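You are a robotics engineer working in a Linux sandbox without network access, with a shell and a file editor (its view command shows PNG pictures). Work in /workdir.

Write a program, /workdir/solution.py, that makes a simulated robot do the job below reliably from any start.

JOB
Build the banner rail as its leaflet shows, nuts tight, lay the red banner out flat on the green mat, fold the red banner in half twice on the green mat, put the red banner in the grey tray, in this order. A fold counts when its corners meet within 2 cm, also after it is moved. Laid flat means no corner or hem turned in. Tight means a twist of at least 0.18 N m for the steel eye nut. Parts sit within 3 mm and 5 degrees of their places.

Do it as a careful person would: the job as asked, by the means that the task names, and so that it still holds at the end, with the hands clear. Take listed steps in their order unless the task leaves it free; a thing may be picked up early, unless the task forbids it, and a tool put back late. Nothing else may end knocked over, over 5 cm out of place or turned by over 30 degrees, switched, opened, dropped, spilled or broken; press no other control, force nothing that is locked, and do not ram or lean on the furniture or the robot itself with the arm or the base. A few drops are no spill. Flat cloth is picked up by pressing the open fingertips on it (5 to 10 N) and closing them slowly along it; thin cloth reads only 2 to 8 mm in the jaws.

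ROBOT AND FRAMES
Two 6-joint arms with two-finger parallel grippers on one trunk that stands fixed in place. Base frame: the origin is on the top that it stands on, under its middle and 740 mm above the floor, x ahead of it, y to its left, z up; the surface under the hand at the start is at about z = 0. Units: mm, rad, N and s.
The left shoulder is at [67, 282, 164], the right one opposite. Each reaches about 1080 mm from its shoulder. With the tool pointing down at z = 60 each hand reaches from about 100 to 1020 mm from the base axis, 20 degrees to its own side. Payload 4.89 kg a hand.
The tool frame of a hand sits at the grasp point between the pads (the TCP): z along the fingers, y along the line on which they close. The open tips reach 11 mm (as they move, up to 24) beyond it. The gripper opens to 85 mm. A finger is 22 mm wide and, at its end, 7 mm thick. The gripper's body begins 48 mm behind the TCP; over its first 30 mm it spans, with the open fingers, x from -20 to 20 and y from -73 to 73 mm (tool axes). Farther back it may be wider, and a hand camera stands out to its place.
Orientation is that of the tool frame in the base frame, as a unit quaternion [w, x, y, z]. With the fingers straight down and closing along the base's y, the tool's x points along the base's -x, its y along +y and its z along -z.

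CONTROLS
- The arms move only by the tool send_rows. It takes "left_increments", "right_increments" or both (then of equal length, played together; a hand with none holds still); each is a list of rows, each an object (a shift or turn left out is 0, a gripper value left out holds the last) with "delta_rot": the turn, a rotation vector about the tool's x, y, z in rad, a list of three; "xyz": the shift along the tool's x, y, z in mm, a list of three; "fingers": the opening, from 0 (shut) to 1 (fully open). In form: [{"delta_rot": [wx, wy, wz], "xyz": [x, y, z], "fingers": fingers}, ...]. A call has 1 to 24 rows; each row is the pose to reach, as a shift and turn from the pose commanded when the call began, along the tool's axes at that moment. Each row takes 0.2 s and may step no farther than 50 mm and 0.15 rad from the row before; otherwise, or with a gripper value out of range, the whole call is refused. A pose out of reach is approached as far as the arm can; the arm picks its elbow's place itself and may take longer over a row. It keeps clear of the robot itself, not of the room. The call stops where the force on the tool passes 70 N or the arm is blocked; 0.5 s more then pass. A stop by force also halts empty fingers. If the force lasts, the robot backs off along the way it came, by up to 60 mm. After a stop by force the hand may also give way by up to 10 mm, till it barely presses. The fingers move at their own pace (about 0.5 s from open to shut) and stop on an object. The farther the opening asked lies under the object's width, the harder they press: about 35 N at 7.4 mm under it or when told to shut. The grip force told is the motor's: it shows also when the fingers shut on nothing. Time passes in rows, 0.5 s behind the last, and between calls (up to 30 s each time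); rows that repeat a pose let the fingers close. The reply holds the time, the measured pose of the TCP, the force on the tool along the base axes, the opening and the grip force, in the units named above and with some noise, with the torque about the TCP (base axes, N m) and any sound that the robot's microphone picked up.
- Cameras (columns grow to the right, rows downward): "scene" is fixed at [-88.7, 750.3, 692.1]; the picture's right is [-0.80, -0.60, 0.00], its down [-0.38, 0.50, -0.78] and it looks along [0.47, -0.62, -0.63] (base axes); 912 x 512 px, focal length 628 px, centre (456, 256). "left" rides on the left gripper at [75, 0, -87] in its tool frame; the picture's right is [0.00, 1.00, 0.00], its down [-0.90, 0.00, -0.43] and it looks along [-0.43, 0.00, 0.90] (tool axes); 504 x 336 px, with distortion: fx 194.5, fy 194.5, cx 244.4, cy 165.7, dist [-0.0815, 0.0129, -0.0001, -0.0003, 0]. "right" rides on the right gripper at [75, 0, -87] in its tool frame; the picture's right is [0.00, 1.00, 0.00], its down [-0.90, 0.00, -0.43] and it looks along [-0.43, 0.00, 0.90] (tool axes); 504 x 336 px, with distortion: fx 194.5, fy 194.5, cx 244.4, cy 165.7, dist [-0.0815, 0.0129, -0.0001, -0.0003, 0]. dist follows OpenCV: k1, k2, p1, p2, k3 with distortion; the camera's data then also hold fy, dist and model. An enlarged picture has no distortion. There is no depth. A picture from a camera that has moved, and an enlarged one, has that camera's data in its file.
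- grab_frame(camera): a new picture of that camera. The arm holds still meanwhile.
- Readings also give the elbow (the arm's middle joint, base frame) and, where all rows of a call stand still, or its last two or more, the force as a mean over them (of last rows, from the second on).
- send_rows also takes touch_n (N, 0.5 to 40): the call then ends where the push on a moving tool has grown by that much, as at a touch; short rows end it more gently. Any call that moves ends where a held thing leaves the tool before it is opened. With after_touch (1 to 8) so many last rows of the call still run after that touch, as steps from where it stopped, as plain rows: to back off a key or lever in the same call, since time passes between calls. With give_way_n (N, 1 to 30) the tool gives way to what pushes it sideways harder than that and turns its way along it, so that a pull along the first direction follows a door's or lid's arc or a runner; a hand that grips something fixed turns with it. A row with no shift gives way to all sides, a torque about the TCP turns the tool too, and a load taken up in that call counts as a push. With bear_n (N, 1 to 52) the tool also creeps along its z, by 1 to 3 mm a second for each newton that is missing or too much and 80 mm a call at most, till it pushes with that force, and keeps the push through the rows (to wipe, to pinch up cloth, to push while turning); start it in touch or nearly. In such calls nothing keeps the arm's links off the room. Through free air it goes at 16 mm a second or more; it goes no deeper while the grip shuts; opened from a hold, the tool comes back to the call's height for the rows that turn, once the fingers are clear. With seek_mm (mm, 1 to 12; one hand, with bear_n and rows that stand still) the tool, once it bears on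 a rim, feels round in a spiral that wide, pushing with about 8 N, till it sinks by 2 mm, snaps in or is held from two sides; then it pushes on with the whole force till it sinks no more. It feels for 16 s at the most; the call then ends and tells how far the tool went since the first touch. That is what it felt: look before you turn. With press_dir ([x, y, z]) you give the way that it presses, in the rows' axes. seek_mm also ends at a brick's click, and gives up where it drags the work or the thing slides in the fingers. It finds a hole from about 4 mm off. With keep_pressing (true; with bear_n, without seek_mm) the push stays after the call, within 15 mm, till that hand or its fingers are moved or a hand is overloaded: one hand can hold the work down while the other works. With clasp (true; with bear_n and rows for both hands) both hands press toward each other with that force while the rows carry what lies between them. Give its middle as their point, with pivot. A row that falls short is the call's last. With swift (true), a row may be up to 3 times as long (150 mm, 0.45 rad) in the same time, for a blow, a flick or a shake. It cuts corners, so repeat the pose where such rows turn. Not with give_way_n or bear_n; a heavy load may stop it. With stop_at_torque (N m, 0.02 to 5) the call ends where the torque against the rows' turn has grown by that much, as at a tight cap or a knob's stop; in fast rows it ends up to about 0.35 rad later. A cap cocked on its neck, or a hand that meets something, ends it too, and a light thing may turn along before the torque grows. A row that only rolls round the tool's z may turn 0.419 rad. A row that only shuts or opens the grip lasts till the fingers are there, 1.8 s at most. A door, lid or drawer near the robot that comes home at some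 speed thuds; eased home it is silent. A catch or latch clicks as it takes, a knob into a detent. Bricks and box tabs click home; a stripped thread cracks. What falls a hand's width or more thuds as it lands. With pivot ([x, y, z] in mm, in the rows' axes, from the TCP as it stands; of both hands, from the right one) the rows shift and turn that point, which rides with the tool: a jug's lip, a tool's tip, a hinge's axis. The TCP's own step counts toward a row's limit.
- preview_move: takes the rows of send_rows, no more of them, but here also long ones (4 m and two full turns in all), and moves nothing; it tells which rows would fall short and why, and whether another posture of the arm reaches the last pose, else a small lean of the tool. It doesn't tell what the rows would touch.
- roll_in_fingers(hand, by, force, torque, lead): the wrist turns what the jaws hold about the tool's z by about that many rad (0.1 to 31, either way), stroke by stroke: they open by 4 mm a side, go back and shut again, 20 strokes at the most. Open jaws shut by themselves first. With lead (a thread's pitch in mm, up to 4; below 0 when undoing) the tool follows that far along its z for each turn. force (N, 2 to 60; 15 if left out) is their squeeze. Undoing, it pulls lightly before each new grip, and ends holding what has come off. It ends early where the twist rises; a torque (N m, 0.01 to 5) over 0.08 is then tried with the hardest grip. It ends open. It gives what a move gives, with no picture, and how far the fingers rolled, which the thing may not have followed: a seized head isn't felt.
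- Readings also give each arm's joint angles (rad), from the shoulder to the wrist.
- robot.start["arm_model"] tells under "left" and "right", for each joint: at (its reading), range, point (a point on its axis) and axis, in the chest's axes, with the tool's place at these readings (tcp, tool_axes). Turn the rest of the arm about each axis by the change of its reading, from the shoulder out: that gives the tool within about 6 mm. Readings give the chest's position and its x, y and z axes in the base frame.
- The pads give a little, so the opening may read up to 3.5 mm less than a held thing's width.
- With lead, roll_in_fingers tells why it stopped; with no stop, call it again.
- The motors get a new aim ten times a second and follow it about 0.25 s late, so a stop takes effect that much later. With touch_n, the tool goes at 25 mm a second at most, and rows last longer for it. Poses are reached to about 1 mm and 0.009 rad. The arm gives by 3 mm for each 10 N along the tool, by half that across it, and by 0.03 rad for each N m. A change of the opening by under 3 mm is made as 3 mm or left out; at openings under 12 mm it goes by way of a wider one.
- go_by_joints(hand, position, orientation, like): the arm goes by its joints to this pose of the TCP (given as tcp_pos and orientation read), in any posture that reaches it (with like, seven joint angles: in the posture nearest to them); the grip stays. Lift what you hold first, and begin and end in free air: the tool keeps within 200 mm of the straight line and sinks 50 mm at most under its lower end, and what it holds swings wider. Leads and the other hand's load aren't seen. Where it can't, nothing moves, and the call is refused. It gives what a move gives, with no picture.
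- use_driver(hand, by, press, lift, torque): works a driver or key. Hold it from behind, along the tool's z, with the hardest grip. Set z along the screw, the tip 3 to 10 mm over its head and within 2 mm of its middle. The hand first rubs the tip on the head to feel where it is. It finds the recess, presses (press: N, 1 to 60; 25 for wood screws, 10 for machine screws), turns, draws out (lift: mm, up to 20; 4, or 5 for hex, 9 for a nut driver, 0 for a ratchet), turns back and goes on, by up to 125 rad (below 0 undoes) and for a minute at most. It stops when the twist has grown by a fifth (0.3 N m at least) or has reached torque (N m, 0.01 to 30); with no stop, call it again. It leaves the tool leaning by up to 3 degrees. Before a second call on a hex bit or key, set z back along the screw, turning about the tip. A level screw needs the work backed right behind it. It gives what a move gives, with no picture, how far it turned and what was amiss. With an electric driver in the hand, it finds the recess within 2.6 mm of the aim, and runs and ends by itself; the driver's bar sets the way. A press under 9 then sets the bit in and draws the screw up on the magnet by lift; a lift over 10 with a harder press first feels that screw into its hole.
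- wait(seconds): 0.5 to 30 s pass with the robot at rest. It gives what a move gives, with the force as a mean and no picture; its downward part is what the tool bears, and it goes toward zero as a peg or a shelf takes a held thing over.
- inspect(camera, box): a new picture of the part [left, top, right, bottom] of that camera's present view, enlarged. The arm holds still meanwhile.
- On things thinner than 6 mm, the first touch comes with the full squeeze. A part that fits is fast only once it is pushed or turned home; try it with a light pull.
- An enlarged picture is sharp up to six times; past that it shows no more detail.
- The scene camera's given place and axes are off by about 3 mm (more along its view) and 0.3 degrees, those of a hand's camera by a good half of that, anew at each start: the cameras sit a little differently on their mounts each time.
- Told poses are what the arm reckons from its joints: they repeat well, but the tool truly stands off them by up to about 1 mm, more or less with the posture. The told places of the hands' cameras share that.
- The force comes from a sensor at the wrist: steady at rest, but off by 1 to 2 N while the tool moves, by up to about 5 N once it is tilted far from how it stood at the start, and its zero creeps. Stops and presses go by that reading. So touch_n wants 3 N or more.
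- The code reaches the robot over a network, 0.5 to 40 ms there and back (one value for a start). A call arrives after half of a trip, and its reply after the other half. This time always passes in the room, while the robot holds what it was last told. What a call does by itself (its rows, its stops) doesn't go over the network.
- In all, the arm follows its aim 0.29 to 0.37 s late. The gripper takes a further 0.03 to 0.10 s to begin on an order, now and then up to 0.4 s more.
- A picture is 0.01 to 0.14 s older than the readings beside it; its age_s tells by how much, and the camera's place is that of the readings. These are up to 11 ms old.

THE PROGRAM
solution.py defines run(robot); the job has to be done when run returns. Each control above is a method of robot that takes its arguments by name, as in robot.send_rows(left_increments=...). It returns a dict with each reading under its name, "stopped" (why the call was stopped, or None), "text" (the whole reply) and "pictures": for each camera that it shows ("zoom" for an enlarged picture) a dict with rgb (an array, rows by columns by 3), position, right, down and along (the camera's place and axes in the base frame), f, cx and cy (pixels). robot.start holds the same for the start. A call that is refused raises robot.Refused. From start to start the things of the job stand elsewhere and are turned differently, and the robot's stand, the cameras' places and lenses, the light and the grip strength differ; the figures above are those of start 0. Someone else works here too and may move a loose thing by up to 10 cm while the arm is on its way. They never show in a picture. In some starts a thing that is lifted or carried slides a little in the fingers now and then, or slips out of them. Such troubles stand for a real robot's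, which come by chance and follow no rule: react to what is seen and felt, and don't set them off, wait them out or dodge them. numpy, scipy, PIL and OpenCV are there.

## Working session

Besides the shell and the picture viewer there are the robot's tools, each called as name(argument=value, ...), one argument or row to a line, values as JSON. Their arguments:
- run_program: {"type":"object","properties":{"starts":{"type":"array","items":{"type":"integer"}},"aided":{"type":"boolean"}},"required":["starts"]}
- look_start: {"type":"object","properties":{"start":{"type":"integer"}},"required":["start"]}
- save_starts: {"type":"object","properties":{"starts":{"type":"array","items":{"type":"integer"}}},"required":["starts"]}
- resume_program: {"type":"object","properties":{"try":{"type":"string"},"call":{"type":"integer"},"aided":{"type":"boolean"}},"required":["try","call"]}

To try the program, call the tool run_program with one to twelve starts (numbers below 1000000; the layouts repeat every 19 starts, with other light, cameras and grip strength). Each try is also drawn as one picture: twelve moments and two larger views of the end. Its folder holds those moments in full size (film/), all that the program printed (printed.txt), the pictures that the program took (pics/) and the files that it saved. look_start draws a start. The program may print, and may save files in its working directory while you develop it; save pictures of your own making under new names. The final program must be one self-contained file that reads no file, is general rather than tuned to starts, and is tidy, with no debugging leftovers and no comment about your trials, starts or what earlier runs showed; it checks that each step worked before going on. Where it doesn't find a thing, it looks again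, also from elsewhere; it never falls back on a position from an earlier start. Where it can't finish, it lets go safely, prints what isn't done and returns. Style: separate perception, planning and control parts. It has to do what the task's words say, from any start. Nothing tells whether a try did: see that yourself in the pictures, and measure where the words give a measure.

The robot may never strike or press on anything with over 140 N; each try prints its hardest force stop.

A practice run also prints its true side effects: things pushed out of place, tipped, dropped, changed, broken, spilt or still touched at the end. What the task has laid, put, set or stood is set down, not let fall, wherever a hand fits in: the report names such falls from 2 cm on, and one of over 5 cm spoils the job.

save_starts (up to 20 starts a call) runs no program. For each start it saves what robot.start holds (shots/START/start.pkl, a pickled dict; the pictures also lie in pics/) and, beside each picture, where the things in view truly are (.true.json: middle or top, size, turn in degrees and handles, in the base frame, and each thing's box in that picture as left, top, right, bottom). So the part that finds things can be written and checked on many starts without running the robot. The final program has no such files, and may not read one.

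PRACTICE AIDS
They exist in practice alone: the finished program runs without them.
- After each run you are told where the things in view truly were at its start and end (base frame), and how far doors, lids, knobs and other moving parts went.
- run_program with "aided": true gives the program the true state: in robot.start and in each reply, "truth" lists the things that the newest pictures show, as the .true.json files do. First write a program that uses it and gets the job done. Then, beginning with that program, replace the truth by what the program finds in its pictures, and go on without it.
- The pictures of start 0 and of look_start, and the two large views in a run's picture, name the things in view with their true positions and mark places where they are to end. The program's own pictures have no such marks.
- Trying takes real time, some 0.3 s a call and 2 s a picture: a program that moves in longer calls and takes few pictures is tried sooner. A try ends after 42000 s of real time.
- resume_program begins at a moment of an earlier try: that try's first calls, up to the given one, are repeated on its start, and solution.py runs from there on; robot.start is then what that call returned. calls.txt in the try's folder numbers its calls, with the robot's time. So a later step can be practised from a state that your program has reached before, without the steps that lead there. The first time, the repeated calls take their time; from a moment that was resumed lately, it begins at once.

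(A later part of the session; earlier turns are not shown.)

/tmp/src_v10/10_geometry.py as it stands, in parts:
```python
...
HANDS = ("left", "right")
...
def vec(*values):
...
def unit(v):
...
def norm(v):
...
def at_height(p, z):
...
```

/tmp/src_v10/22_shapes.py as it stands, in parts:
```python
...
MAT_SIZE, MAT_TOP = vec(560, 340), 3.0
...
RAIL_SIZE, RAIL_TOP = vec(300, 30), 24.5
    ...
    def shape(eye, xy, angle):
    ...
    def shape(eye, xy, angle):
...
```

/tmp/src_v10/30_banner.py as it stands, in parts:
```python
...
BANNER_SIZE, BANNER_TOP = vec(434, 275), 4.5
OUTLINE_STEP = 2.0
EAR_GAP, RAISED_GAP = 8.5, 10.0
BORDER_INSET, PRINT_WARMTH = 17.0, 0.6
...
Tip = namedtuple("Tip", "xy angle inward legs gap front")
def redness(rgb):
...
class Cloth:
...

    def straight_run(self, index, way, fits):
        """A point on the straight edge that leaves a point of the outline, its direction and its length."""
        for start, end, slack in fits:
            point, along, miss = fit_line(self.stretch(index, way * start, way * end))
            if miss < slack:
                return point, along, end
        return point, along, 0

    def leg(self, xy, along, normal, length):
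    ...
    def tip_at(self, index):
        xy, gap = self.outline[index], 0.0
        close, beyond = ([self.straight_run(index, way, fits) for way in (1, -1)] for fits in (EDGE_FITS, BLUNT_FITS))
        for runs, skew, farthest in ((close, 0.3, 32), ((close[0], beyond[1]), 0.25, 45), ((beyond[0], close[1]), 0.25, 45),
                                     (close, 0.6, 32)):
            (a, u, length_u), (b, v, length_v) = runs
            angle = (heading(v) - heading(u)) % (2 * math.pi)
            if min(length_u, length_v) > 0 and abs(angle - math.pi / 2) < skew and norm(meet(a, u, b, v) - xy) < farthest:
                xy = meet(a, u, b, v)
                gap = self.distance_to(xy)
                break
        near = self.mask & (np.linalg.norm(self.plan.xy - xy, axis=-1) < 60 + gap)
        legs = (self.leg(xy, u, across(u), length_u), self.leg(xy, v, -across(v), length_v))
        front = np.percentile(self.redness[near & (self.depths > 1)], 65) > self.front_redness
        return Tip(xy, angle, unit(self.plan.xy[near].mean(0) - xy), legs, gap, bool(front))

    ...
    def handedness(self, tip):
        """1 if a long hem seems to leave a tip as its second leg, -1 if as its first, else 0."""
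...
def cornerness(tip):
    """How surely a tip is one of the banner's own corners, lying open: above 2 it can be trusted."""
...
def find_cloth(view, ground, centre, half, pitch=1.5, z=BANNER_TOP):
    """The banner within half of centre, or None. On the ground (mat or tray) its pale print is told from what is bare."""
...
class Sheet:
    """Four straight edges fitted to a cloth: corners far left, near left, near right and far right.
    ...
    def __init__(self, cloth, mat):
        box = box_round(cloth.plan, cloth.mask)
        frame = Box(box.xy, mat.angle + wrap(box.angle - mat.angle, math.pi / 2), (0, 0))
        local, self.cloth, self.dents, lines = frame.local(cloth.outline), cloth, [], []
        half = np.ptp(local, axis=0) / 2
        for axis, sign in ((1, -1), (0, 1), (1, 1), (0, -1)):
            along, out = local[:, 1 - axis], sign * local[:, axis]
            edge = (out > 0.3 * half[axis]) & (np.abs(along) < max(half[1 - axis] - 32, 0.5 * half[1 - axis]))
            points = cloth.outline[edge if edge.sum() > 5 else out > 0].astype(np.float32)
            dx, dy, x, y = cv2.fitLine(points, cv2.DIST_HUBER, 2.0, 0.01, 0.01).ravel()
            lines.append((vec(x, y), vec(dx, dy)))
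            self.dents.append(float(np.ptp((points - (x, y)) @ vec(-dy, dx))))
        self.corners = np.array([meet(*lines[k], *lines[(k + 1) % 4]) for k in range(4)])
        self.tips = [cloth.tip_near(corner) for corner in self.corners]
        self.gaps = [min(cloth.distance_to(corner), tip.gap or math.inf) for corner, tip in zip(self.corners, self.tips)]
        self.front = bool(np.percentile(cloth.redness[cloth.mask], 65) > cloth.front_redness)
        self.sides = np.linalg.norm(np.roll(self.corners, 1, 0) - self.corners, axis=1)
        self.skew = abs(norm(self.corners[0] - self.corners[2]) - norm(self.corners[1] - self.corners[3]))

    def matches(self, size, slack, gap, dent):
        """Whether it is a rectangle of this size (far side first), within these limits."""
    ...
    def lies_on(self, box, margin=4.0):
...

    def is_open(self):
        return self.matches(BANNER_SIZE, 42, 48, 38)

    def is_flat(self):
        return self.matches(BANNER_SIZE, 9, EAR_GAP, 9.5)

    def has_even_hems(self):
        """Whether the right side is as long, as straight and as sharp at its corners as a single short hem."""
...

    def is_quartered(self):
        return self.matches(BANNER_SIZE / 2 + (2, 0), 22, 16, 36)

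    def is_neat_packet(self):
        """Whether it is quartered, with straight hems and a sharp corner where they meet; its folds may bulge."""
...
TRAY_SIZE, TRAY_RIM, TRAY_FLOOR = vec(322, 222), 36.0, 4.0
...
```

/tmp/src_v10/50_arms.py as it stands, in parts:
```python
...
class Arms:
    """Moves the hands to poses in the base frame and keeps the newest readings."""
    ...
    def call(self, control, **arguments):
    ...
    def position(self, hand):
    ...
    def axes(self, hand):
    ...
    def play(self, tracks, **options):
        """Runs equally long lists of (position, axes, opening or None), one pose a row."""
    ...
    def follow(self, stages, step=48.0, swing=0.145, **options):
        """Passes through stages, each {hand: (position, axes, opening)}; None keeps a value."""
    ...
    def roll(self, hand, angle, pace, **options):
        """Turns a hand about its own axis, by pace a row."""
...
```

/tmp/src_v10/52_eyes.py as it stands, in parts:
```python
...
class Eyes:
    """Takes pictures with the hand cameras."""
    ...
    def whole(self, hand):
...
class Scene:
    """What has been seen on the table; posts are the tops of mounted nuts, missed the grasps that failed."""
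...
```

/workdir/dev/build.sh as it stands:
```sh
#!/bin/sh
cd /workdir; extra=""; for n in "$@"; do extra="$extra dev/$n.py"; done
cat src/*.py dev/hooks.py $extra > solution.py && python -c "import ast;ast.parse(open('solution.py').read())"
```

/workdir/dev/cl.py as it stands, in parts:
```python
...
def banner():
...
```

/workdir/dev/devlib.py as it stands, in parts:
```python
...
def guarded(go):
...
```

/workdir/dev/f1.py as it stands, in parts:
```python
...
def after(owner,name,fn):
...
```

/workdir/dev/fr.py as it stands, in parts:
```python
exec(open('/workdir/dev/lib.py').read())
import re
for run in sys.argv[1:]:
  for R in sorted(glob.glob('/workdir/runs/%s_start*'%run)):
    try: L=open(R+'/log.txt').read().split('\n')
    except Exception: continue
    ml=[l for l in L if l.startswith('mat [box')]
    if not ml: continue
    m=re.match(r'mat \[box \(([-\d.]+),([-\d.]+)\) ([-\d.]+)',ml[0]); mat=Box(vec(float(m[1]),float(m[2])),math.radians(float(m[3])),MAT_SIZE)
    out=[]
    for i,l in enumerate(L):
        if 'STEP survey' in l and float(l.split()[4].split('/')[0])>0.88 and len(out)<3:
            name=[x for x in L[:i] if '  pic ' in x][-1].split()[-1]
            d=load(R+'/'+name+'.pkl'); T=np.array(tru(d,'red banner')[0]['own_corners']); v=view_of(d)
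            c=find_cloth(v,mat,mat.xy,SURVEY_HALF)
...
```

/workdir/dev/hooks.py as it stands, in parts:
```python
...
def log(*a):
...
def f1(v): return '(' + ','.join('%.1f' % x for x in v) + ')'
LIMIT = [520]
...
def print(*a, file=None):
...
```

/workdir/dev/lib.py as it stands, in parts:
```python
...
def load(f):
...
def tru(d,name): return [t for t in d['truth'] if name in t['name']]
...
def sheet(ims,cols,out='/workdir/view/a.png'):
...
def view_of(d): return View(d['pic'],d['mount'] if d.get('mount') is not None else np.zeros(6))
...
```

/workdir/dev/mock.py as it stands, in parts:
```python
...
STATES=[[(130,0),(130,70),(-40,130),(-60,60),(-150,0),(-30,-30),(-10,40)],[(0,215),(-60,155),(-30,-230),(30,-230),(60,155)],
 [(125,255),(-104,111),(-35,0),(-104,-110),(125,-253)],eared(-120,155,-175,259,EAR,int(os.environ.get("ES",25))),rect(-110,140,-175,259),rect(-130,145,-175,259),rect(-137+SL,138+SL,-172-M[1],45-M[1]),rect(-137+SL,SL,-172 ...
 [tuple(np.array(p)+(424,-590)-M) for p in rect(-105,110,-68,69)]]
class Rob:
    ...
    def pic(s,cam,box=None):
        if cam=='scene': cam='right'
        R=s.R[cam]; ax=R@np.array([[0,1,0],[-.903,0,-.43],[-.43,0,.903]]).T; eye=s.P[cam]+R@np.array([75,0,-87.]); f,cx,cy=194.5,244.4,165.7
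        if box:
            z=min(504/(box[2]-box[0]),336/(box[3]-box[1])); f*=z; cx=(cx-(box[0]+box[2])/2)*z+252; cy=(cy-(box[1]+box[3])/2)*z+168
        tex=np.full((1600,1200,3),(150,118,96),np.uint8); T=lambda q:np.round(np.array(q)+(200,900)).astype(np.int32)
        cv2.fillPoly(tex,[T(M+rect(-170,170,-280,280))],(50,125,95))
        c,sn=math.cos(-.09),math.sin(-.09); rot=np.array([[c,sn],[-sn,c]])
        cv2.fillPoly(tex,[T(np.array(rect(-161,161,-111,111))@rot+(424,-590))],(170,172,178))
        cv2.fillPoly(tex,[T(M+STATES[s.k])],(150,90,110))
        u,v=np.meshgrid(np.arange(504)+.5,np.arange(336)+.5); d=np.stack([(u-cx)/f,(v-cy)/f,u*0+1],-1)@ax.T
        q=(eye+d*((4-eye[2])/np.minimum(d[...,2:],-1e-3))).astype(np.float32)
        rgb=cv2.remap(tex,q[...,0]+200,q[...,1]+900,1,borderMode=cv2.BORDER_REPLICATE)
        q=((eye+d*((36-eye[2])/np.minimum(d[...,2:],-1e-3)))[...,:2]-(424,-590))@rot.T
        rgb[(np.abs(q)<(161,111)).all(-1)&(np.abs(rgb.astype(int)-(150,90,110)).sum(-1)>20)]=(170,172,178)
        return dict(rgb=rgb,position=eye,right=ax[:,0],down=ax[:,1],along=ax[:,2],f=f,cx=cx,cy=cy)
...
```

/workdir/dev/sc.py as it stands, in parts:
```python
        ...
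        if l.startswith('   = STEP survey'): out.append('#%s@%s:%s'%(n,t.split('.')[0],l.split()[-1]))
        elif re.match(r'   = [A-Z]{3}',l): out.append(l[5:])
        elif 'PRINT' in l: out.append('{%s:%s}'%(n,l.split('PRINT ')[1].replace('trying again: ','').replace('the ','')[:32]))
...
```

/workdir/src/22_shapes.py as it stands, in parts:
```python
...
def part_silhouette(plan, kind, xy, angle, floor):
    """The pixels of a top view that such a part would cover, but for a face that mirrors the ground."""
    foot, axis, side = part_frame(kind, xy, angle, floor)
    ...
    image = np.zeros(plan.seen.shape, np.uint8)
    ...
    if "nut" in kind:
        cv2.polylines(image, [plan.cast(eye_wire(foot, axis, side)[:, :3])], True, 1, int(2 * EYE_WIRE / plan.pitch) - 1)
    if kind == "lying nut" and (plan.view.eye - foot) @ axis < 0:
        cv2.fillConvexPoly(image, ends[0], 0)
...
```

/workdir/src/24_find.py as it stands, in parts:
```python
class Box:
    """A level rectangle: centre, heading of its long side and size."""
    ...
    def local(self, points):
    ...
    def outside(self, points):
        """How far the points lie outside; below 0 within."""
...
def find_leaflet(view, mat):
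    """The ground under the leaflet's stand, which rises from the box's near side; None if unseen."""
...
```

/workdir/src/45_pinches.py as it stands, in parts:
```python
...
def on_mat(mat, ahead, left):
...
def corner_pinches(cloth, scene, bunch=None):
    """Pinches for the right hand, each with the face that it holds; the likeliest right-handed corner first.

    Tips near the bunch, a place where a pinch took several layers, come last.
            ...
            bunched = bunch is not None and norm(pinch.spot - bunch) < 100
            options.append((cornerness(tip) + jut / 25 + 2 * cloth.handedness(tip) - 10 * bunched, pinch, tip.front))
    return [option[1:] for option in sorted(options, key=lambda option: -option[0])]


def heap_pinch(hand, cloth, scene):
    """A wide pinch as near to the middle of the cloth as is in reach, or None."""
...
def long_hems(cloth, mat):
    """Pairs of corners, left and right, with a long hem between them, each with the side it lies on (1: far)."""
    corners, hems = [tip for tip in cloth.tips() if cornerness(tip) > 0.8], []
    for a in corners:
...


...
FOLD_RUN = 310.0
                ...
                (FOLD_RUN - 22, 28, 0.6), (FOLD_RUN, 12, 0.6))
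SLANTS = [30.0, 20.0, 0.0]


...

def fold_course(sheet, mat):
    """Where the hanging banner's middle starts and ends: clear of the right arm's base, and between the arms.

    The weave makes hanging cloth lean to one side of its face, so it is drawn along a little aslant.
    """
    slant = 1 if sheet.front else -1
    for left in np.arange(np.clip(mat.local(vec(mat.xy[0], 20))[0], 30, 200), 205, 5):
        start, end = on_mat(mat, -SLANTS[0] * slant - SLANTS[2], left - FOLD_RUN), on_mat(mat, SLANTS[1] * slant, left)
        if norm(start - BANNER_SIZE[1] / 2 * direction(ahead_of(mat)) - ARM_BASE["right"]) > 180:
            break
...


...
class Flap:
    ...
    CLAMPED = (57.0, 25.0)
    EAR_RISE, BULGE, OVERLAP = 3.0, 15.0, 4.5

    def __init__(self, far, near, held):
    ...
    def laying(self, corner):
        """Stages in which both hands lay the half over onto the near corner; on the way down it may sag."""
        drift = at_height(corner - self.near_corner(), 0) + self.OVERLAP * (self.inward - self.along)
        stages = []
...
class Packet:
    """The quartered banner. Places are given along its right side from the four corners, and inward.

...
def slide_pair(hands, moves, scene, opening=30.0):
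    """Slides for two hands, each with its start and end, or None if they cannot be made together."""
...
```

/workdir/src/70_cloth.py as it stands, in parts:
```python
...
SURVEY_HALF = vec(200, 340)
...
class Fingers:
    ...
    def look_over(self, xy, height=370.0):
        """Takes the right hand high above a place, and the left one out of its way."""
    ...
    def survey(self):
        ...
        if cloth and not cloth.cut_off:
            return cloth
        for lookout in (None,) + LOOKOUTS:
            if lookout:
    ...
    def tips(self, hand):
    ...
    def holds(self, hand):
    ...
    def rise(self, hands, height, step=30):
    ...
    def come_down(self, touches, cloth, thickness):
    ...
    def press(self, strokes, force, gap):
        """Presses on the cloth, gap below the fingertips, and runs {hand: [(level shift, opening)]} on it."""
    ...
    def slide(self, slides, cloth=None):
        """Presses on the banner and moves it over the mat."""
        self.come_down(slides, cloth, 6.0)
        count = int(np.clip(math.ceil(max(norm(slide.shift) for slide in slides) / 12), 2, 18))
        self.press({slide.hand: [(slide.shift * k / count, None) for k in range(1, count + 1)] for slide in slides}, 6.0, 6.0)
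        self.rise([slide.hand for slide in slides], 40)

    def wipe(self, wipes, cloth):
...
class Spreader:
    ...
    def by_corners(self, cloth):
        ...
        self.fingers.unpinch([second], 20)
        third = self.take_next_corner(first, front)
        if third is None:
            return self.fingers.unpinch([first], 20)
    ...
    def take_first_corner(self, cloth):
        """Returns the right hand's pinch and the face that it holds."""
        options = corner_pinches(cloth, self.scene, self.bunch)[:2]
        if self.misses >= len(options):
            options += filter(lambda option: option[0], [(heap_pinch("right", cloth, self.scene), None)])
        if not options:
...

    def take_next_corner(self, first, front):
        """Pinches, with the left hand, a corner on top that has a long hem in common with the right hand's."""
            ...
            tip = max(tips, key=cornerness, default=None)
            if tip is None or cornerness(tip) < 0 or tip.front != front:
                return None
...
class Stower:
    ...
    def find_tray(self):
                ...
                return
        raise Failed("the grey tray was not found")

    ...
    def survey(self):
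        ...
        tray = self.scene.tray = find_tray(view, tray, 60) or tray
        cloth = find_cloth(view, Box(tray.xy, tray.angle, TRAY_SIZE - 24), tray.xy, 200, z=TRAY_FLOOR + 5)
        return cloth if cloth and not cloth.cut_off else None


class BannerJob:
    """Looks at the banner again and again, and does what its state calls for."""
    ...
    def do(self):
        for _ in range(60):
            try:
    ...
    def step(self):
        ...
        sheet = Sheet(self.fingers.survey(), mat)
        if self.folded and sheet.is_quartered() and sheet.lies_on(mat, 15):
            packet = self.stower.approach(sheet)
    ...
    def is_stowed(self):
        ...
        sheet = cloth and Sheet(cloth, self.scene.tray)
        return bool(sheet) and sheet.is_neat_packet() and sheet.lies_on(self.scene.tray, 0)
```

```bash
cd /workdir && cp -r src /tmp/src_v11 && python - <<'E'
import re
def sub(path, old, new):
    s=open(path).read(); assert s.count(old)==1,(path,old,s.count(old)); open(path,'w').write(s.replace(old,new))
B='src/30_banner.py'
sub(B,'''    def straight_run(self, index, way, fits):''','''    def printed(self, region):
        """The points of the cloth, within a region of its plan, at which it shows the pale print of its front."""
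        region = region & (self.depths > 6)
        plain = np.percentile(self.redness[region], 60) if region.any() else 0.0
        return self.plan.xy[region & (self.redness < plain - 0.4)]

    def straight_run(self, index, way, fits):''')
sub(B,'''        return Tip(xy, angle, unit(self.plan.xy[near].mean(0) - xy), legs, gap, bool(front))''',
'''        return Tip(xy, angle, unit(self.plan.xy[near].mean(0) - xy), legs, gap, bool(front or all(leg.bordered for leg in legs)))''')
sub(B,'''        self.front = bool(np.percentile(cloth.redness[cloth.mask], 65) > cloth.front_redness)
''','''        self.front = len(cloth.printed(cloth.mask)) > 0.08 * cloth.mask.sum()
''')
sub(B,'''    def is_open(self):
        return self.matches(BANNER_SIZE, 42, 48, 38)

    def is_flat(self):
        return self.matches(BANNER_SIZE, 9, EAR_GAP, 9.5)
''','''    def is_open(self):
        """Whether it lies open with its front up, which is how it folds best and how its print shows the top layer."""
        return self.front and self.matches(BANNER_SIZE, 42, 48, 38)

    def is_flat(self):
        return self.front and self.matches(BANNER_SIZE, 9, EAR_GAP, 9.5)
''')
s=open(B).read(); a=s.index('    def is_quartered(self):'); b=s.index('\n\n# =====',a)
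s=s[:a]+'''    def juts(self, index):
        """How far lower layers stand out past the two hems of the top layer, whose corner its printed border gives."""
        cloth, corner = self.cloth, self.corners[index]
        hems = np.array([unit(self.corners[k] - corner) for k in (index - 1, index - 3)])
        border = cloth.printed(np.linalg.norm(cloth.plan.xy - corner, axis=-1) < 90)
        if len(border) < 30:
            return np.full(2, math.inf)
        top = border[np.argsort(border @ hems.sum(0))[:3]].mean(0) - (BORDER_INSET - 1) * hems.sum(0)
        ring = (cloth.outline - top) @ hems.T
        ring = ring[np.abs(ring).max(1) < 40]
        return -vec(*(ring[np.abs(ring[:, 1 - k] - 18) < 10, k].min(initial=40) for k in (0, 1)))

    def is_quartered(self, index):
        """Whether it is folded in four, with straight hems that meet at this corner; its folds may bulge."""
        if not self.matches(BANNER_SIZE / 2 + (2, 0), 32, 30, 40):
            return False
        juts = self.juts(index)
        return (max(self.dents[index], self.dents[index + 1]) < 16 and self.gaps[index] < 12
                and juts.min() > -3 and norm(np.maximum(juts, 0)) < LARGEST_JUT)
'''+s[b:]
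s=s.replace("EAR_GAP, RAISED_GAP = 8.5, 10.0","EAR_GAP, RAISED_GAP, LARGEST_JUT = 8.5, 10.0, 14.5")
open(B,'w').write(s)

P='src/45_pinches.py'
sub(P,'''each with the face that it holds; the likeliest right-handed corner first.
''','''each with the face that it holds; the likeliest right-handed corner of the front first.
''')
sub(P,'''            options.append((cornerness(tip) + jut / 25 + 2 * cloth.handedness(tip) - 10 * bunched, pinch, tip.front))
''','''            merit = cornerness(tip) + jut / 25 + 2 * cloth.handedness(tip) + 3 * tip.front - 10 * bunched
            options.append((merit, pinch, tip.front))
''')
sub(P,'''    """Pairs of corners, left and right, with a long hem between them, each with the side it lies on (1: far)."""
    corners, hems = [tip for tip in cloth.tips() if cornerness(tip) > 0.8], []''','''    """Pairs of corners, left and right and front up, with a long hem between them, and the side it lies on (1: far)."""
    corners, hems = [tip for tip in cloth.tips() if tip.front and cornerness(tip) > 0.8], []''')
sub(P,'SLANTS = [30.0, 20.0, 0.0]\n','')
sub(P,'''def fold_course(sheet, mat):
    """Where the hanging banner's middle starts and ends: clear of the right arm's base, and between the arms.

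    The weave makes hanging cloth lean to one side of its face, so it is drawn along a little aslant.
    """
    slant = 1 if sheet.front else -1
    for left in np.arange(np.clip(mat.local(vec(mat.xy[0], 20))[0], 30, 200), 205, 5):
        start, end = on_mat(mat, -SLANTS[0] * slant - SLANTS[2], left - FOLD_RUN), on_mat(mat, SLANTS[1] * slant, left)
''','''def fold_course(mat):
    """Where the hanging banner's middle starts and ends: clear of the right arm's base, and between the arms."""
    for left in np.arange(np.clip(mat.local(vec(mat.xy[0], 20))[0], 30, 200), 205, 5):
        start, end = on_mat(mat, 20, left - FOLD_RUN), on_mat(mat, 20, left)
''')
sub(P,'''    EAR_RISE, BULGE, OVERLAP = 3.0, 15.0, 4.5
''','''    OVERLAP = (-4.5, 8.0)  # makes up for what the top layer loses by going round the others
    EAR_RISE, BULGE = 3.0, 15.0
''')
sub(P,"+ self.OVERLAP * (self.inward - self.along)","+ self.OVERLAP[0] * self.along + self.OVERLAP[1] * self.inward")

C='src/70_cloth.py'
sub(C,"fold_course(sheet, mat)","fold_course(mat)")
sub(C,"        third = self.take_next_corner(first, front)\n","        third = self.take_next_corner(first) if front else None\n")
sub(C,"def take_next_corner(self, first, front):","def take_next_corner(self, first):")
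sub(C,"or tip.front != front:","or not tip.front:")
sub(C,"(heap_pinch(\"right\", cloth, self.scene), None)","(heap_pinch(\"right\", cloth, self.scene), False)")
sub(C,"Returns the right hand's pinch and the face that it holds.","Returns the right hand's pinch and whether it holds the front.")
sub(C,"        return cloth if cloth and not cloth.cut_off else None\n","        return cloth\n")
sub(C,"        cloth = find_cloth(view, Box(tray.xy, tray.angle, TRAY_SIZE - 24), tray.xy, 200, z=TRAY_FLOOR + 5)\n        return cloth\n","        return find_cloth(view, Box(tray.xy, tray.angle, TRAY_SIZE - 24), tray.xy, 200, z=TRAY_FLOOR + 5)\n")
sub(C,"for _ in range(60):","for _ in range(150):")
sub(C,"sheet.is_quartered() and","sheet.is_quartered(2) and")
sub(C,"sheet.is_neat_packet() and sheet.lies_on(self.scene.tray, 0)","sheet.is_quartered(0) and sheet.lies_on(self.scene.tray, 5)")
E
cat > dev/tk.py <<'E'
exec(open('/workdir/dev/lib.py').read())
import re
for run in sys.argv[1:]:
  for R in sorted(glob.glob('/workdir/runs/%s_start*'%run)):
    try: L=open(R+'/log.txt').read().split('\n')
    except Exception: continue
    ml=[l for l in L if l.startswith('mat [box')]
    if not ml: continue
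    m=re.match(r'mat \[box \(([-\d.]+),([-\d.]+)\) ([-\d.]+)',ml[0]); mat=Box(vec(float(m[1]),float(m[2])),math.radians(float(m[3])),MAT_SIZE); seen=set(); last=''
    for i,l in enumerate(L):
        if re.match(r'   = [A-Z]{3}',l) and 'STEP' not in l: last=l
        tr='END/S' in l
        if tr or ('STEP survey' in l and 'FOLD2' in last):
            name=[x for x in L[:i] if '  pic ' in x][-1].split()[-1]
            if name in seen: continue
            seen.add(name); last=''
            d=load(R+'/'+name+'.pkl'); t=tru(d,'red banner')
            if not t: continue
            T=np.array(t[0]['own_corners']); v=view_of(d)
            S=max(norm(a-b) for a in T for b in T)
            if tr:
                t=tru(d,'grey tray')
                if not t: continue
                t=t[0]; g=Box(vec(*t.get('top',t.get('centre'))[:2]),math.radians(t['yaw']+90),TRAY_SIZE)
                c=find_cloth(v,Box(g.xy,g.angle,TRAY_SIZE-24),g.xy,200,z=TRAY_FLOOR+5); k=0
            else: g=mat; c=find_cloth(v,mat,mat.xy,SURVEY_HALF); k=2
            if c is None: continue
            s=Sheet(c,g); I=lambda a:' '.join('%3.0f'%x for x in a)
            print(R[-12:].replace('start',''),'tray' if tr else 'mat ','S%2.0f'%S,'ok' if s.is_quartered(k) else 'NO','juts',I(s.juts(k)),'sides',I(s.sides),'gaps',I(np.roll(s.gaps,-k)),'dents',I(np.roll(s.dents,-k)),'out %.0f'%g.outside(s.corners).max(),'F' if s.front else 'B')
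E
python dev/tk.py 074 072 064 063 062 061 2>&1 | cut -c1-170 | sort -k2,2 -k3,3
```

```text
064_337 mat  S12 ok juts   3   7 sides 222 142 220 143 gaps   4   3   1   3 dents   1   1   2   3 out -34 F
074_348 mat  S12 ok juts   3   5 sides 223 141 224 145 gaps   5   3   2   6 dents   3   0   2   2 out -39 F
064_335 mat  S13 ok juts   1  11 sides 223 138 223 146 gaps   9   3   3   3 dents   2   2   3   4 out -41 F
064_339 mat  S13 ok juts   3   8 sides 225 142 219 141 gaps   5   2   2   0 dents   3   2   3   3 out -44 F
074_342 mat  S13 ok juts   3   9 sides 225 142 217 141 gaps   3   3   3   1 dents   3   1   2   2 out -47 F
074_350 mat  S13 ok juts   1   9 sides 226 143 219 143 gaps   6   3   4   1 dents   1   2   2   3 out -47 F
074_351 mat  S13 ok juts   2  11 sides 224 141 218 142 gaps   2   3   4   2 dents   2   2   2   2 out -28 F
074_349 mat  S14 ok juts   3   8 sides 219 137 219 144 gaps   6   2   2   3 dents   3   2   8   3 out -49 F
064_338 mat  S15 ok juts   2   8 sides 222 141 222 145 gaps   5   3   2   5 dents   0   1   2   2 out -41 F
074_344 mat  S15 ok juts   2   8 sides 225 139 220 145 gaps   2   2   4   2 dents   3   1   1   2 out 11 F
064_331 mat  S16 ok juts   4   7 sides 221 142 221 143 gaps   5   3   2   2 dents   3   1   2   3 out -45 F
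064_336 mat  S16 ok juts   2   9 sides 222 145 226 142 gaps   6   3   2   5 dents   4   1   2   1 out -38 F
064_341 mat  S16 ok juts   1   8 sides 223 140 214 142 gaps   8   2   4   2 dents   3   3   3   3 out -43 F
074_343 mat  S16 ok juts   4   6 sides 222 141 223 144 gaps   6   2   3   2 dents   2   2   1   1 out -41 F
064_333 mat  S17 ok juts   1  12 sides 222 141 227 142 gaps   8   2   3   2 dents   2   2   3   1 out -17 F
064_330 mat  S19 NO juts inf inf sides 218 138 222 140 gaps   7   1   3   0 dents   2   1   3   2 out -9 B
064_334 mat  S19 ok juts   2   9 sides 222 143 222 142 gaps   5   3   3   4 dents   4   2   4   2 out -38 F
064_332 mat  S20 ok juts   1  12 sides 219 140 226 143 gaps  11   2   2   1 dents   3   2   3   2 out -49 F
074_347 mat  S20 NO juts inf inf sides 214 137 220 142 gaps   7   2   1   2 dents   2   1   2   0 out -14 B
074_346 mat  S22 ok juts   4  12 sides 224 142 220 143 gaps   7   3   3   1 dents   4   3   3   3 out -47 F
064_340 mat  S32 ok juts   2  13 sides 216 142 226 141 gaps   9   2   2   7 dents   4   3   3   2 out -41 F
074_348 tray S 9 ok juts   2   6 sides 216 133 227 140 gaps   1   5   2   1 dents   2   1   3   2 out -25 F
064_336 tray S10 ok juts   1   7 sides 219 132 221 140 gaps   3   4   3   3 dents   3   3   3   1 out -18 F
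064_336 tray S10 ok juts   1   7 sides 219 132 221 141 gaps   3   3   3   2 dents   2   4   3   1 out -18 F
064_339 tray S10 ok juts   3   8 sides 216 133 226 141 gaps   1   5   3   5 dents   1   2   4   0 out -19 F
064_339 tray S10 ok juts   3   8 sides 217 133 226 140 gaps   0   5   4   4 dents   1   3   4   0 out -20 F
074_343 tray S10 ok juts   4   7 sides 219 133 224 141 gaps   1   5   3   4 dents   2   1   3   1 out -27 F
064_337 tray S11 ok juts   3   7 sides 211 134 226 140 gaps   1   5   2   2 dents   2   2   4   1 out -23 F
064_337 tray S11 ok juts   3   7 sides 212 134 226 139 gaps   1   5   2   2 dents   2   2   4   1 out -23 F
064_338 tray S12 ok juts   2   8 sides 216 131 224 140 gaps   2   3   3   2 dents   2   1   2   1 out -17 F
064_338 tray S12 ok juts   3   8 sides 216 131 225 140 gaps   2   3   3   2 dents   2   1   3   2 out -17 F
064_331 tray S13 ok juts   4   7 sides 217 133 223 137 gaps   1   4   2   2 dents   4   2   3   1 out -22 F
064_331 tray S13 ok juts   5   7 sides 216 134 224 138 gaps   1   4   2   2 dents   4   3   3   1 out -22 F
064_334 tray S14 ok juts   4  11 sides 212 120 229 142 gaps   1   5   3   2 dents   6   1   7   2 out -27 F
064_334 tray S14 ok juts   5  10 sides 213 120 228 142 gaps   1   5   3   2 dents   6   1   7   2 out -28 F
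064_332 tray S15 NO juts   5  15 sides 216 115 235 144 gaps   4   5   4   2 dents   5   2   3   2 out -10 F
064_332 tray S15 NO juts   5  15 sides 216 116 234 143 gaps   3   5   3   2 dents   4   3   3   1 out -10 F
074_342 tray S15 ok juts   3  13 sides 213 129 230 142 gaps   2   6   3   4 dents   3   2   7   2 out -19 F
074_349 tray S15 ok juts   6   6 sides 214 126 227 139 gaps   2   4   4   1 dents   3   2   6   1 out -25 F
064_330 tray S16 NO juts inf inf sides 216 134 215 134 gaps   2   2   2   3 dents   2   2   2   1 out -20 B
064_330 tray S16 NO juts inf inf sides 217 135 214 134 gaps   2   1   2   3 dents   2   3   2   2 out -19 B
074_350 tray S17 ok juts   1  13 sides 215 132 222 141 gaps   6   2   5   1 dents   2   4   8   2 out -20 F
064_335 tray S18 NO juts   4  16 sides 214 133 229 142 gaps   3   4   3   2 dents   2   2   6   3 out -17 F
064_335 tray S18 NO juts   4  16 sides 214 134 229 142 gaps   3   5   3   2 dents   2   2   6   3 out -17 F
074_346 tray S19 ok juts   3  12 sides 217 136 221 135 gaps   3   2   4   1 dents   6   3   3   2 out -26 F
074_351 tray S21 NO juts   4  16 sides 214 125 224 143 gaps   0   4   3   2 dents   2   4   5   2 out -21 F
064_333 tray S23 NO juts   4  20 sides 214 136 228 143 gaps   1   3   4   1 dents   4   2  11   1 out -3 F
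064_333 tray S23 NO juts   4  20 sides 214 136 229 143 gaps   1   3   4   1 dents   3   2  11   1 out -4 F
064_340 tray S25 NO juts   2  14 sides 216 122 223 140 gaps   6   2   4   1 dents   4   1   6   1 out -24 F
064_340 tray S25 ok juts   3  14 sides 216 122 224 141 gaps   5   3   4   2 dents   4   1   6   1 out -24 F
```

```bash
cd /workdir && grep -n -E "^(4[89]|5[0-7]) |^mat" runs/074_start346/log.txt | cut -c1-200; sed -n 76,84p runs/074_start346/log.txt | cut -c1-200; cat > dev/s2.py <<'E'
def slide_mode(f,slides,mode):
    arms=f.arms
    f.come_down(slides,None,6.0)
    count=int(np.clip(math.ceil(max(norm(s.shift) for s in slides)/12),2,18))
    rows={s.hand:[(s.shift*k/count,None) for k in range(1,count+1)] for s in slides}
    if mode=='now': f.press(rows,6.0,6.0)
    elif mode=='f9': f.press(rows,9.0,6.0)
    elif mode=='split':
        f.press({s.hand:[] for s in slides},6.0,9.0); 
        f.arms.play({h:[(arms.aim[h][0]+at_height(sh,0),arms.aim[h][1],None) for sh,_ in r] for h,r in rows.items()},bear_n=6.0)
    elif mode=='pos':
        f.press({s.hand:[] for s in slides},7.0,9.0)
        for h in rows: log('   aim',h,f1(arms.aim[h][0]))
        arms.follow([{s.hand:(arms.aim[s.hand][0]+at_height(s.shift,0),) for s in slides}],step=12)
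    f.rise([s.hand for s in slides],40)
def go(robot):
    arms=Arms(robot); eyes=Eyes(arms); scene=Scene(); scene.mat=mat=Box(vec(322,-150),math.radians(90),MAT_SIZE)
    job=BannerJob(arms,eyes,scene); f=job.fingers
    f.look_over(on_mat(mat,-20,0)); view=eyes.whole('right'); scene.leaflet=arms.leaflet=find_leaflet(view,mat); scene.rail=Box(on_mat(mat,0,335),0,RAIL_SIZE)
    for mode in ('now','pos','f9','split','pos','now'):
        for goal in (290,220):
            arms.call('grab_frame',camera='scene')
            c=corners()[:,:2]; m=c.mean(0); idx=[int(np.argmax((c-m)@d)) for d in ((1,1),(-1,1),(-1,-1),(1,-1))]; c=c[idx]
            l=c[1]+vec(35,-35); r=c[2]+vec(35,45)
            slides=slide_pair(HANDS,[(l,vec(225,l[1])),(r,vec(goal,r[1]))],scene)
            if not slides: log('   NOSLIDE',f1(l),f1(r),goal); continue
            slide_mode(f,slides,mode if goal==220 else 'now')
            arms.call('grab_frame',camera='scene'); d=corners()[idx][:,:2]-c
            log('   R',mode if goal==220 else 'out','tilt %.2f'%math.acos(-slides[1].axes[2,2]),'asked',f1(slides[0].shift),f1(slides[1].shift),'got',f1(d[1]),f1(d[2]),'top',banner()['top_z'])
LIMIT[0]=5000
run=guarded(go)
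E
dev/build.sh f2 ulib s2; head -60 runs/074_start346/calls.txt | tail -14
```

```text
6:mat [box (319.1,-149.2) 89.7 (560.0,340.0)] tray [box (341.2,-596.5) 11.8 (322.0,222.0)]
73:48 76.1 wipe<smooth  l(213.7,97.0,33.8) F(0.8,-0.1,1.3) T0.03 j-0.00 w0.0 
74:49 77.7 press<wipe bear_n=8 l(212.8,97.7,31.1) F(0.5,-0.1,4.4) T0.00 j-0.00 w0.0 
75:50 79.4 wipe<smooth  l(212.7,97.7,80.4) F(-0.9,0.8,0.0) T-0.02 j-0.00 w30.0 
77:51 81.5 look_over<survey  l(351.0,291.0,279.3) F(0.2,0.5,0.3) T0.01 j-0.02 w44.0 r(298.5,-149.1,370.0) F(0.1,-0.1,-0.2) T0.00 j0.48 w44.0 
78:52   pic 012_survey
83:53 83.7 come_over<come_down  l(223.8,87.8,101.7) F(0.4,0.6,0.7) T0.01 j-0.83 w30.0 r(270.1,-269.7,104.1) F(0.2,-0.5,0.3) T0.00 j0.04 w30.0 
84:54   pic 013_expect_unmoved
85:55 85.0 come_down<slide  l(224.2,87.9,31.4) F(0.6,1.1,1.1) T0.01 j-0.83 w30.0 r(233.6,-269.3,34.8) F(0.1,-0.6,0.0) T-0.01 j0.05 w30.0 
86:56 87.3 press<slide bear_n=6 l(230.3,62.8,29.4) F(0.4,2.8,5.8) T-0.01 j-0.79 w30.5 r(221.7,-298.5,29.8) F(0.9,0.4,2.2) T0.00 j-0.04 w30.0 
87:57 88.3 rise<slide  l(230.2,63.1,70.7) F(0.5,1.5,0.4) T0.00 j-0.79 w30.0 r(221.1,-298.7,70.2) F(0.4,-0.2,-0.4) T0.00 j-0.04 w30.0 
   = WIP
51 81.5 look_over<survey  l(351.0,291.0,279.3) F(0.2,0.5,0.3) T0.01 j-0.02 w44.0 r(298.5,-149.1,370.0) F(0.1,-0.1,-0.2) T0.00 j0.48 w44.0 
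52   pic 012_survey
   C survey (443,154,1) (210,92,4) (197,-300,7) (449,-264,4) open 0.98 top 16.0
   = STEP survey area 0.99/o0.98
   = sheet sides (436.3,271.2,427.7,275.7) gaps (2.9,30.4,2.4,16.4) dents (2.6,28.6,34.9,3.7) skew 15 (446.4,154.6) (176.4,129.6) (192.3,-297.7) (467.5,-281.1)
   = slide l(224.2,87.6)+(5.8,-25.7) r(217.9,-269.5)+(-9.1,-29.5)
53 83.7 come_over<come_down  l(223.8,87.8,101.7) F(0.4,0.6,0.7) T0.01 j-0.83 w30.0 r(270.1,-269.7,104.1) F(0.2,-0.5,0.3) T0.00 j0.04 w30.0 
54   pic 013_expect_unmoved
47 73.6 s send_rows
48 76.1 s send_rows
49 77.7 s send_rows
50 79.4 s send_rows
51 81.5 s send_rows
52 81.5 s inspect
53 83.7 s send_rows
54 83.7 s inspect
55 85.0 s send_rows
56 87.3 s send_rows
57 88.3 s send_rows
58 90.4 s send_rows
59 90.5 s inspect
60 92.2 s send_rows
```

resume_program(
  try="074_start346",
  call=58,
  aided=true,
)

```text
start 346: the program ran to its end; ended at 175 s after 79 calls; force stops 0; side effects: none; picture: runs/076_start346/film.png
truly, at the start (base frame, mm): black clamp strip middle [284.0, 264.0, 5.0], turned 1.0 degrees; white nylon spacer middle [188.0, 314.0, 5.0], turned 52.0 degrees; white nylon spacer middle [377.0, 425.0, 5.0], turned -130.0 degrees; steel eye nut middle [263.0, 392.0, 8.0], turned 166.0 degrees; steel eye nut middle [450.0, 377.0, 8.0], turned 155.0 degrees; red banner middle [323.0, -114.0, 22.0], its own corners [[215.0, -198.0, 4.0], [311.0, -188.0, 4.0], [486.0, -181.0, 4.0], [342.0, -17.0, 4.0]], 33% lying open; green mat top [322.0, -150.0, 3.0], turned -90.0 degrees; grey tray top [346.0, -604.0, 4.0], turned -77.0 degrees; banner rail leaflet middle [600.0, 178.0, 133.0], turned -91.0 degrees; banner rail middle [322.0, 185.0, 29.0], turned 0.0 degrees
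truly, at the end (base frame, mm): black clamp strip middle [284.0, 264.0, 5.0], turned 1.0 degrees; white nylon spacer middle [188.0, 314.0, 5.0], turned 52.0 degrees; white nylon spacer middle [377.0, 425.0, 5.0], turned -130.0 degrees; steel eye nut middle [263.0, 392.0, 8.0], turned 166.0 degrees; steel eye nut middle [450.0, 377.0, 8.0], turned 155.0 degrees; red banner middle [283.0, -121.0, 6.0], its own corners [[426.0, 88.0, 4.0], [190.0, 46.0, 4.0], [188.0, -329.0, 7.0], [351.0, -324.0, 4.0]], 81% lying open; green mat top [322.0, -150.0, 3.0], turned -90.0 degrees; banner rail middle [322.0, 185.0, 29.0], turned 0.0 degrees; grey tray middle [346.0, -604.0, 18.0], turned -77.0 degrees; banner rail leaflet middle [600.0, 178.0, 133.0], turned -91.0 degrees
```

```bash
cd /workdir && grep -E "   R |NOSLIDE|press<|slide_mode<|aim|Error|line" runs/076_start346/log.txt | grep -v "come_\|rise" | cut -c1-200
```

```text
8 97.3 press<slide_mode bear_n=6 l(226.0,31.6,27.9) F(2.7,0.3,6.6) T0.04 j0.84 w30.5 r(292.8,-278.5,28.5) F(-19.3,-0.1,29.6) T0.09 j0.01 w31.3 
   R out tilt 0.36 asked (-24.0,0.0) (69.0,0.0) got (-28.0,-14.0) (64.0,-4.0) top 21.0
14 103.9 press<slide_mode bear_n=6 l(224.7,17.4,28.2) F(0.2,0.5,4.2) T0.00 j0.87 w30.0 r(230.3,-283.6,30.2) F(1.3,-0.2,1.9) T0.00 j0.01 w30.0 
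   R now tilt 0.36 asked (4.0,0.0) (-65.0,0.0) got (1.0,2.0) (-61.0,5.0) top 18.0
20 110.5 press<slide_mode bear_n=6 l(224.3,19.6,28.0) F(-0.2,0.9,4.7) T0.01 j0.87 w30.0 r(297.3,-277.8,29.7) F(-6.6,0.0,25.1) T0.01 j0.02 w31.3 
   R out tilt 0.36 asked (3.0,0.0) (66.0,0.0) got (-1.0,-2.0) (63.0,-9.0) top 23.0
26 116.2 press<slide_mode bear_n=7 l(220.9,16.9,28.0) F(0.8,0.7,2.6) T0.01 j0.88 w30.0 r(297.1,-287.0,30.5) F(0.7,0.0,4.7) T0.06 j0.00 w30.5 
   aim left (221.0,17.1,27.0)
   aim right (296.7,-286.9,28.7)
27 118.0 slide_mode<go  l(224.4,17.3,27.8) F(-1.0,-0.1,4.9) T0.01 j0.87 w30.0 r(230.9,-287.5,30.7) F(2.0,0.1,6.2) T0.03 j-0.01 w30.5 
   R pos tilt 0.36 asked (4.0,0.0) (-67.0,0.0) got (4.0,5.0) (-70.0,4.0) top 21.0
33 125.6 press<slide_mode bear_n=6 l(225.3,21.8,27.9) F(-1.8,1.7,12.7) T0.05 j0.86 w30.5 r(296.4,-283.0,28.6) F(-7.9,0.9,23.0) T0.00 j0.01 w32.1 
   R out tilt 0.36 asked (0.0,0.0) (73.0,0.0) got (-1.0,-4.0) (68.0,-5.0) top 26.0
39 132.2 press<slide_mode bear_n=9 l(224.3,18.0,28.0) F(0.6,1.3,3.4) T0.01 j0.87 w30.0 r(229.8,-287.6,30.1) F(0.8,-0.1,0.8) T0.00 j0.00 w29.7 
   R f9 tilt 0.36 asked (1.0,0.0) (-65.0,0.0) got (0.0,1.0) (-69.0,17.0) top 21.0
45 139.0 press<slide_mode bear_n=6 l(224.3,19.1,28.1) F(0.8,0.9,2.5) T0.03 j0.87 w30.0 r(297.5,-270.7,27.1) F(-3.0,1.8,16.7) T0.03 j0.04 w34.0 
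   R out tilt 0.36 asked (1.0,0.0) (74.0,0.0) got (1.0,-7.0) (66.0,10.0) top 32.0
51 144.5 press<slide_mode bear_n=6 l(225.0,11.8,28.0) F(0.5,0.5,1.7) T0.02 j0.88 w30.0 r(288.1,-261.0,29.7) F(0.3,-0.3,4.4) T0.01 j0.08 w29.7 
52 146.4 slide_mode<go bear_n=6 l(225.1,11.7,27.9) F(-0.4,2.3,7.7) T0.02 j0.88 w30.0 r(226.2,-260.7,29.9) F(2.1,-0.2,6.4) T-0.03 j0.10 w29.7 
   R split tilt 0.24 asked (0.0,0.0) (-62.0,0.0) got (1.0,2.0) (-59.0,-7.0) top 21.0
58 152.9 press<slide_mode bear_n=6 l(225.7,13.8,27.9) F(-0.2,1.1,6.8) T0.02 j0.87 w30.5 r(295.2,-267.9,29.3) F(-5.1,0.2,15.8) T0.02 j0.06 w30.8 
   R out tilt 0.24 asked (-1.0,0.0) (67.0,0.0) got (-1.0,-4.0) (73.0,-5.0) top 37.0
64 158.6 press<slide_mode bear_n=7 l(224.7,10.2,28.0) F(0.5,0.3,2.4) T0.02 j0.88 w30.0 r(306.3,-273.2,31.1) F(0.9,-0.1,5.1) T0.01 j0.04 w29.7 
   aim left (224.9,10.0,27.1)
   aim right (305.8,-272.9,29.1)
65 160.6 slide_mode<go  l(224.7,10.2,28.0) F(0.3,0.2,3.6) T0.02 j0.88 w30.0 r(230.8,-273.2,31.2) F(1.9,0.3,6.5) T0.00 j0.05 w29.7 
   R pos tilt 0.36 asked (0.0,0.0) (-76.0,0.0) got (-1.0,6.0) (-80.0,-7.0) top 27.0
71 167.4 press<slide_mode bear_n=6 l(225.1,16.3,27.8) F(0.0,0.4,4.8) T0.02 j0.87 w30.5 r(296.8,-279.8,29.1) F(-7.1,0.7,24.1) T-0.01 j0.02 w31.6 
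   R out tilt 0.36 asked (1.0,0.0) (74.0,0.0) got (-1.0,-7.0) (70.0,-2.0) top 39.0
77 173.9 press<slide_mode bear_n=6 l(224.8,9.1,28.0) F(-1.2,0.5,6.3) T0.02 j0.88 w30.0 r(230.6,-282.2,31.8) F(1.3,-0.1,3.3) T0.03 j0.02 w29.7 
   R now tilt 0.36 asked (2.0,0.0) (-66.0,0.0) got (2.0,2.0) (-63.0,-2.0) top 22.0
```

```bash
cd /workdir && python - <<'E'
def sub(path, old, new):
    s=open(path).read(); assert s.count(old)==1,(path,old,s.count(old)); open(path,'w').write(s.replace(old,new))
C='src/70_cloth.py'
sub(C,'''        """Presses on the banner and moves it over the mat."""
        self.come_down(slides, cloth, 6.0)
        count = int(np.clip(math.ceil(max(norm(slide.shift) for slide in slides) / 12), 2, 18))
        self.press({slide.hand: [(slide.shift * k / count, None) for k in range(1, count + 1)] for slide in slides}, 6.0, 6.0)
        self.rise([slide.hand for slide in slides], 40)
''','''        """Feels for the banner, leans on it by the arms' own spring and moves it over the mat."""
        arms = self.arms
        self.come_down(slides, cloth, 6.0)
        self.press({slide.hand: [] for slide in slides}, 6.0, 9.0)
        starts = {slide.hand: arms.position(slide.hand) + 6.0 * arms.GIVE * slide.axes[:, 2] for slide in slides}
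        arms.follow([{slide.hand: (starts[slide.hand] + at_height(share * slide.shift, 0),) for slide in slides}
                     for share in (0, 1)], step=12)
        self.rise(starts, 40)
''')
E
cat > dev/v6.py <<'E'
import os
def start_no():
    try: return int(os.getcwd().rsplit('start',1)[-1])
    except ValueError: return 0
LIMIT[0]=430
def variants(robot):
    k=start_no()%2
    globals()['FOLD_SPARE']=[3.5,5.5][k]
    log('   = VAR%d'%k)
after(Sheet,'juts',lambda a,r:log('   = JUT%.0f,%.0f'%tuple(r)))
E
grep -n "fold_course\|is_neat\|is_quartered" dev/*.py src/*.py | cut -c1-120
python - <<'E'
s=open('/workdir/dev/mock.py').read()
if 'polylines' not in s:
    s=s.replace("        cv2.fillPoly(tex,[T(M+STATES[s.k])],(150,90,110))\n","""        cv2.fillPoly(tex,[T(M+STATES[s.k])],(170,52,70))
        m=np.zeros(tex.shape[:2],np.uint8); cv2.fillPoly(m,[T(M+STATES[s.k])],1); dd=cv2.distanceTransform(m,cv2.DIST_L2,3) # polylines
        tex[((dd>(20 if s.k>6 else 15))&(dd<(26 if s.k>6 else 21)))|((dd>60)&(dd<72))]=(225,205,175)
""").replace("(np.abs(rgb.astype(int)-(150,90,110)).sum(-1)>20)","(rgb[...,0].astype(int)-rgb[...,2]<40)|(np.abs(q)<(161,111)).all(-1)&(np.abs(rgb.astype(int)-(150,118,96)).sum(-1)<20)")
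    open('/workdir/dev/mock.py','w').write(s)
E
dev/build.sh f2 v4 v6 && TRU=1 timeout 500 dev/mk.sh 5
```

```text
dev/an9.py:11:        if b['lies_open']>0.8 or sh.is_halved() or sh.is_quartered():
dev/an9.py:12:            out.append('F' if sh.is_flat() else 'H' if sh.is_halved() else 'Q' if sh.is_quartered() else '
dev/f3.py:55:    V['look']=0; sheet=Sheet(fingers.survey(),mat); log('   = QUA%d'%sheet.is_quartered())
dev/f3.py:58:    job.stower.stow(sheet); sheet=Sheet(job.stower.survey(),scene.tray); log('   = QUA%d'%sheet.is_quartere
dev/tk.py:29:            print(R[-12:].replace('start',''),'tray' if tr else 'mat ','S%2.0f'%S,'ok' if s.is_quartered(k)
dev/tq.py:10:    s=Sheet(c,tray); print(R[-4:],n,'cut' if c.cut_off else '','NEAT' if s.is_neat_packet() else 'no','on' 
dev/tq.py:12:    ims.append(label(crop(v,im,at_height(c.centre,8),150,330),'%s %d %s'%(R[-4:],n,s.is_neat_packet())))
src/30_banner.py:205:    def is_quartered(self, index):
src/45_pinches.py:176:def fold_course(mat):
src/70_cloth.py:418:        start, end = fold_course(mat)
src/70_cloth.py:557:        if self.folded and sheet.is_quartered(2) and sheet.lies_on(mat, 15):
src/70_cloth.py:574:        return bool(sheet) and sheet.is_quartered(0) and sheet.lies_on(self.scene.tray, 5)
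== 372 -100
VAR0| 1.01/o0.50|WIP| 1.01/o0.50|FLAT|   WARN {'near': (102, 5, [521, 18, 153, 321, -120, 156])}|   PRINT trying again: the first fold is not even| 0.51/P0|COR|OPP|NONXT| 0.25/S20|COR|OPP|NXT0| 0.25/S20|COR|NOOPP| 0.25/S20|COR|NOOPP| 0.25/S20|COR|NOOPP| 0.25/S20|COR|NOOPP| 0.25/S20|COR|NOOPP| 0.25/S20|COR|NOOPP| 0.25/S20|COR|NOOPP| 0.25/S20|COR|NOOPP| 0.25/S20|
== 372 -150
VAR0| 1.01/o0.50|WIP| 1.01/o0.50|FLAT|   WARN {'near': (97, 5, [518, -31, 153, 323, -168, 158])}|   PRINT trying again: the first fold is not even| 0.51/P0|COR|OPP|NONXT| 0.24/S20|COR|OPP|NXT0| 0.25/S20|COR|NOOPP| 0.25/S20|COR|NOOPP| 0.25/S20|COR|NOOPP| 0.25/S20|COR|NOOPP| 0.25/S20|COR|NOOPP| 0.25/S20|COR|NOOPP| 0.25/S20|COR|NOOPP| 0.25/S20|COR|NOOPP| 0.25/S20|
== 322 -150
VAR0| 1.01/o0.50|WIP| 1.01/o0.50|FLAT|   WARN {'near': (90, 5, [469, -31, 153, 280, -163, 157])}|   PRINT trying again: the first fold is not even| 0.51/P0|COR|OPP|NONXT| 0.24/S20|COR|OPP|NXT0| 0.25/S20|COR|NOOPP| 0.25/S20|COR|NOOPP| 0.25/S20|COR|NOOPP| 0.25/S20|COR|NOOPP| 0.25/S20|COR|NOOPP| 0.25/S20|COR|NOOPP| 0.25/S20|COR|NOOPP| 0.25/S20|COR|NOOPP| 0.25/S20|
== 372 -50
VAR0| 1.01/o0.50|WIP| 1.01/o0.50|FLAT|   WARN {'near': (107, 5, [522, 69, 152, 319, -72, 154])}|   PRINT trying again: the first fold is not even| 0.51/P0|COR|OPP|NONXT| 0.25/S20|COR|OPP|NONXT| 0.25/S20|COR|NOOPP| 0.25/S20|COR|NOOPP| 0.25/S20|COR|NOOPP| 0.25/S20|COR|NOOPP| 0.25/S20|COR|NOOPP| 0.25/S20|COR|NOOPP| 0.25/S20|COR|NOOPP| 0.25/S20|COR|NOOPP| 0.25/S20|
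```

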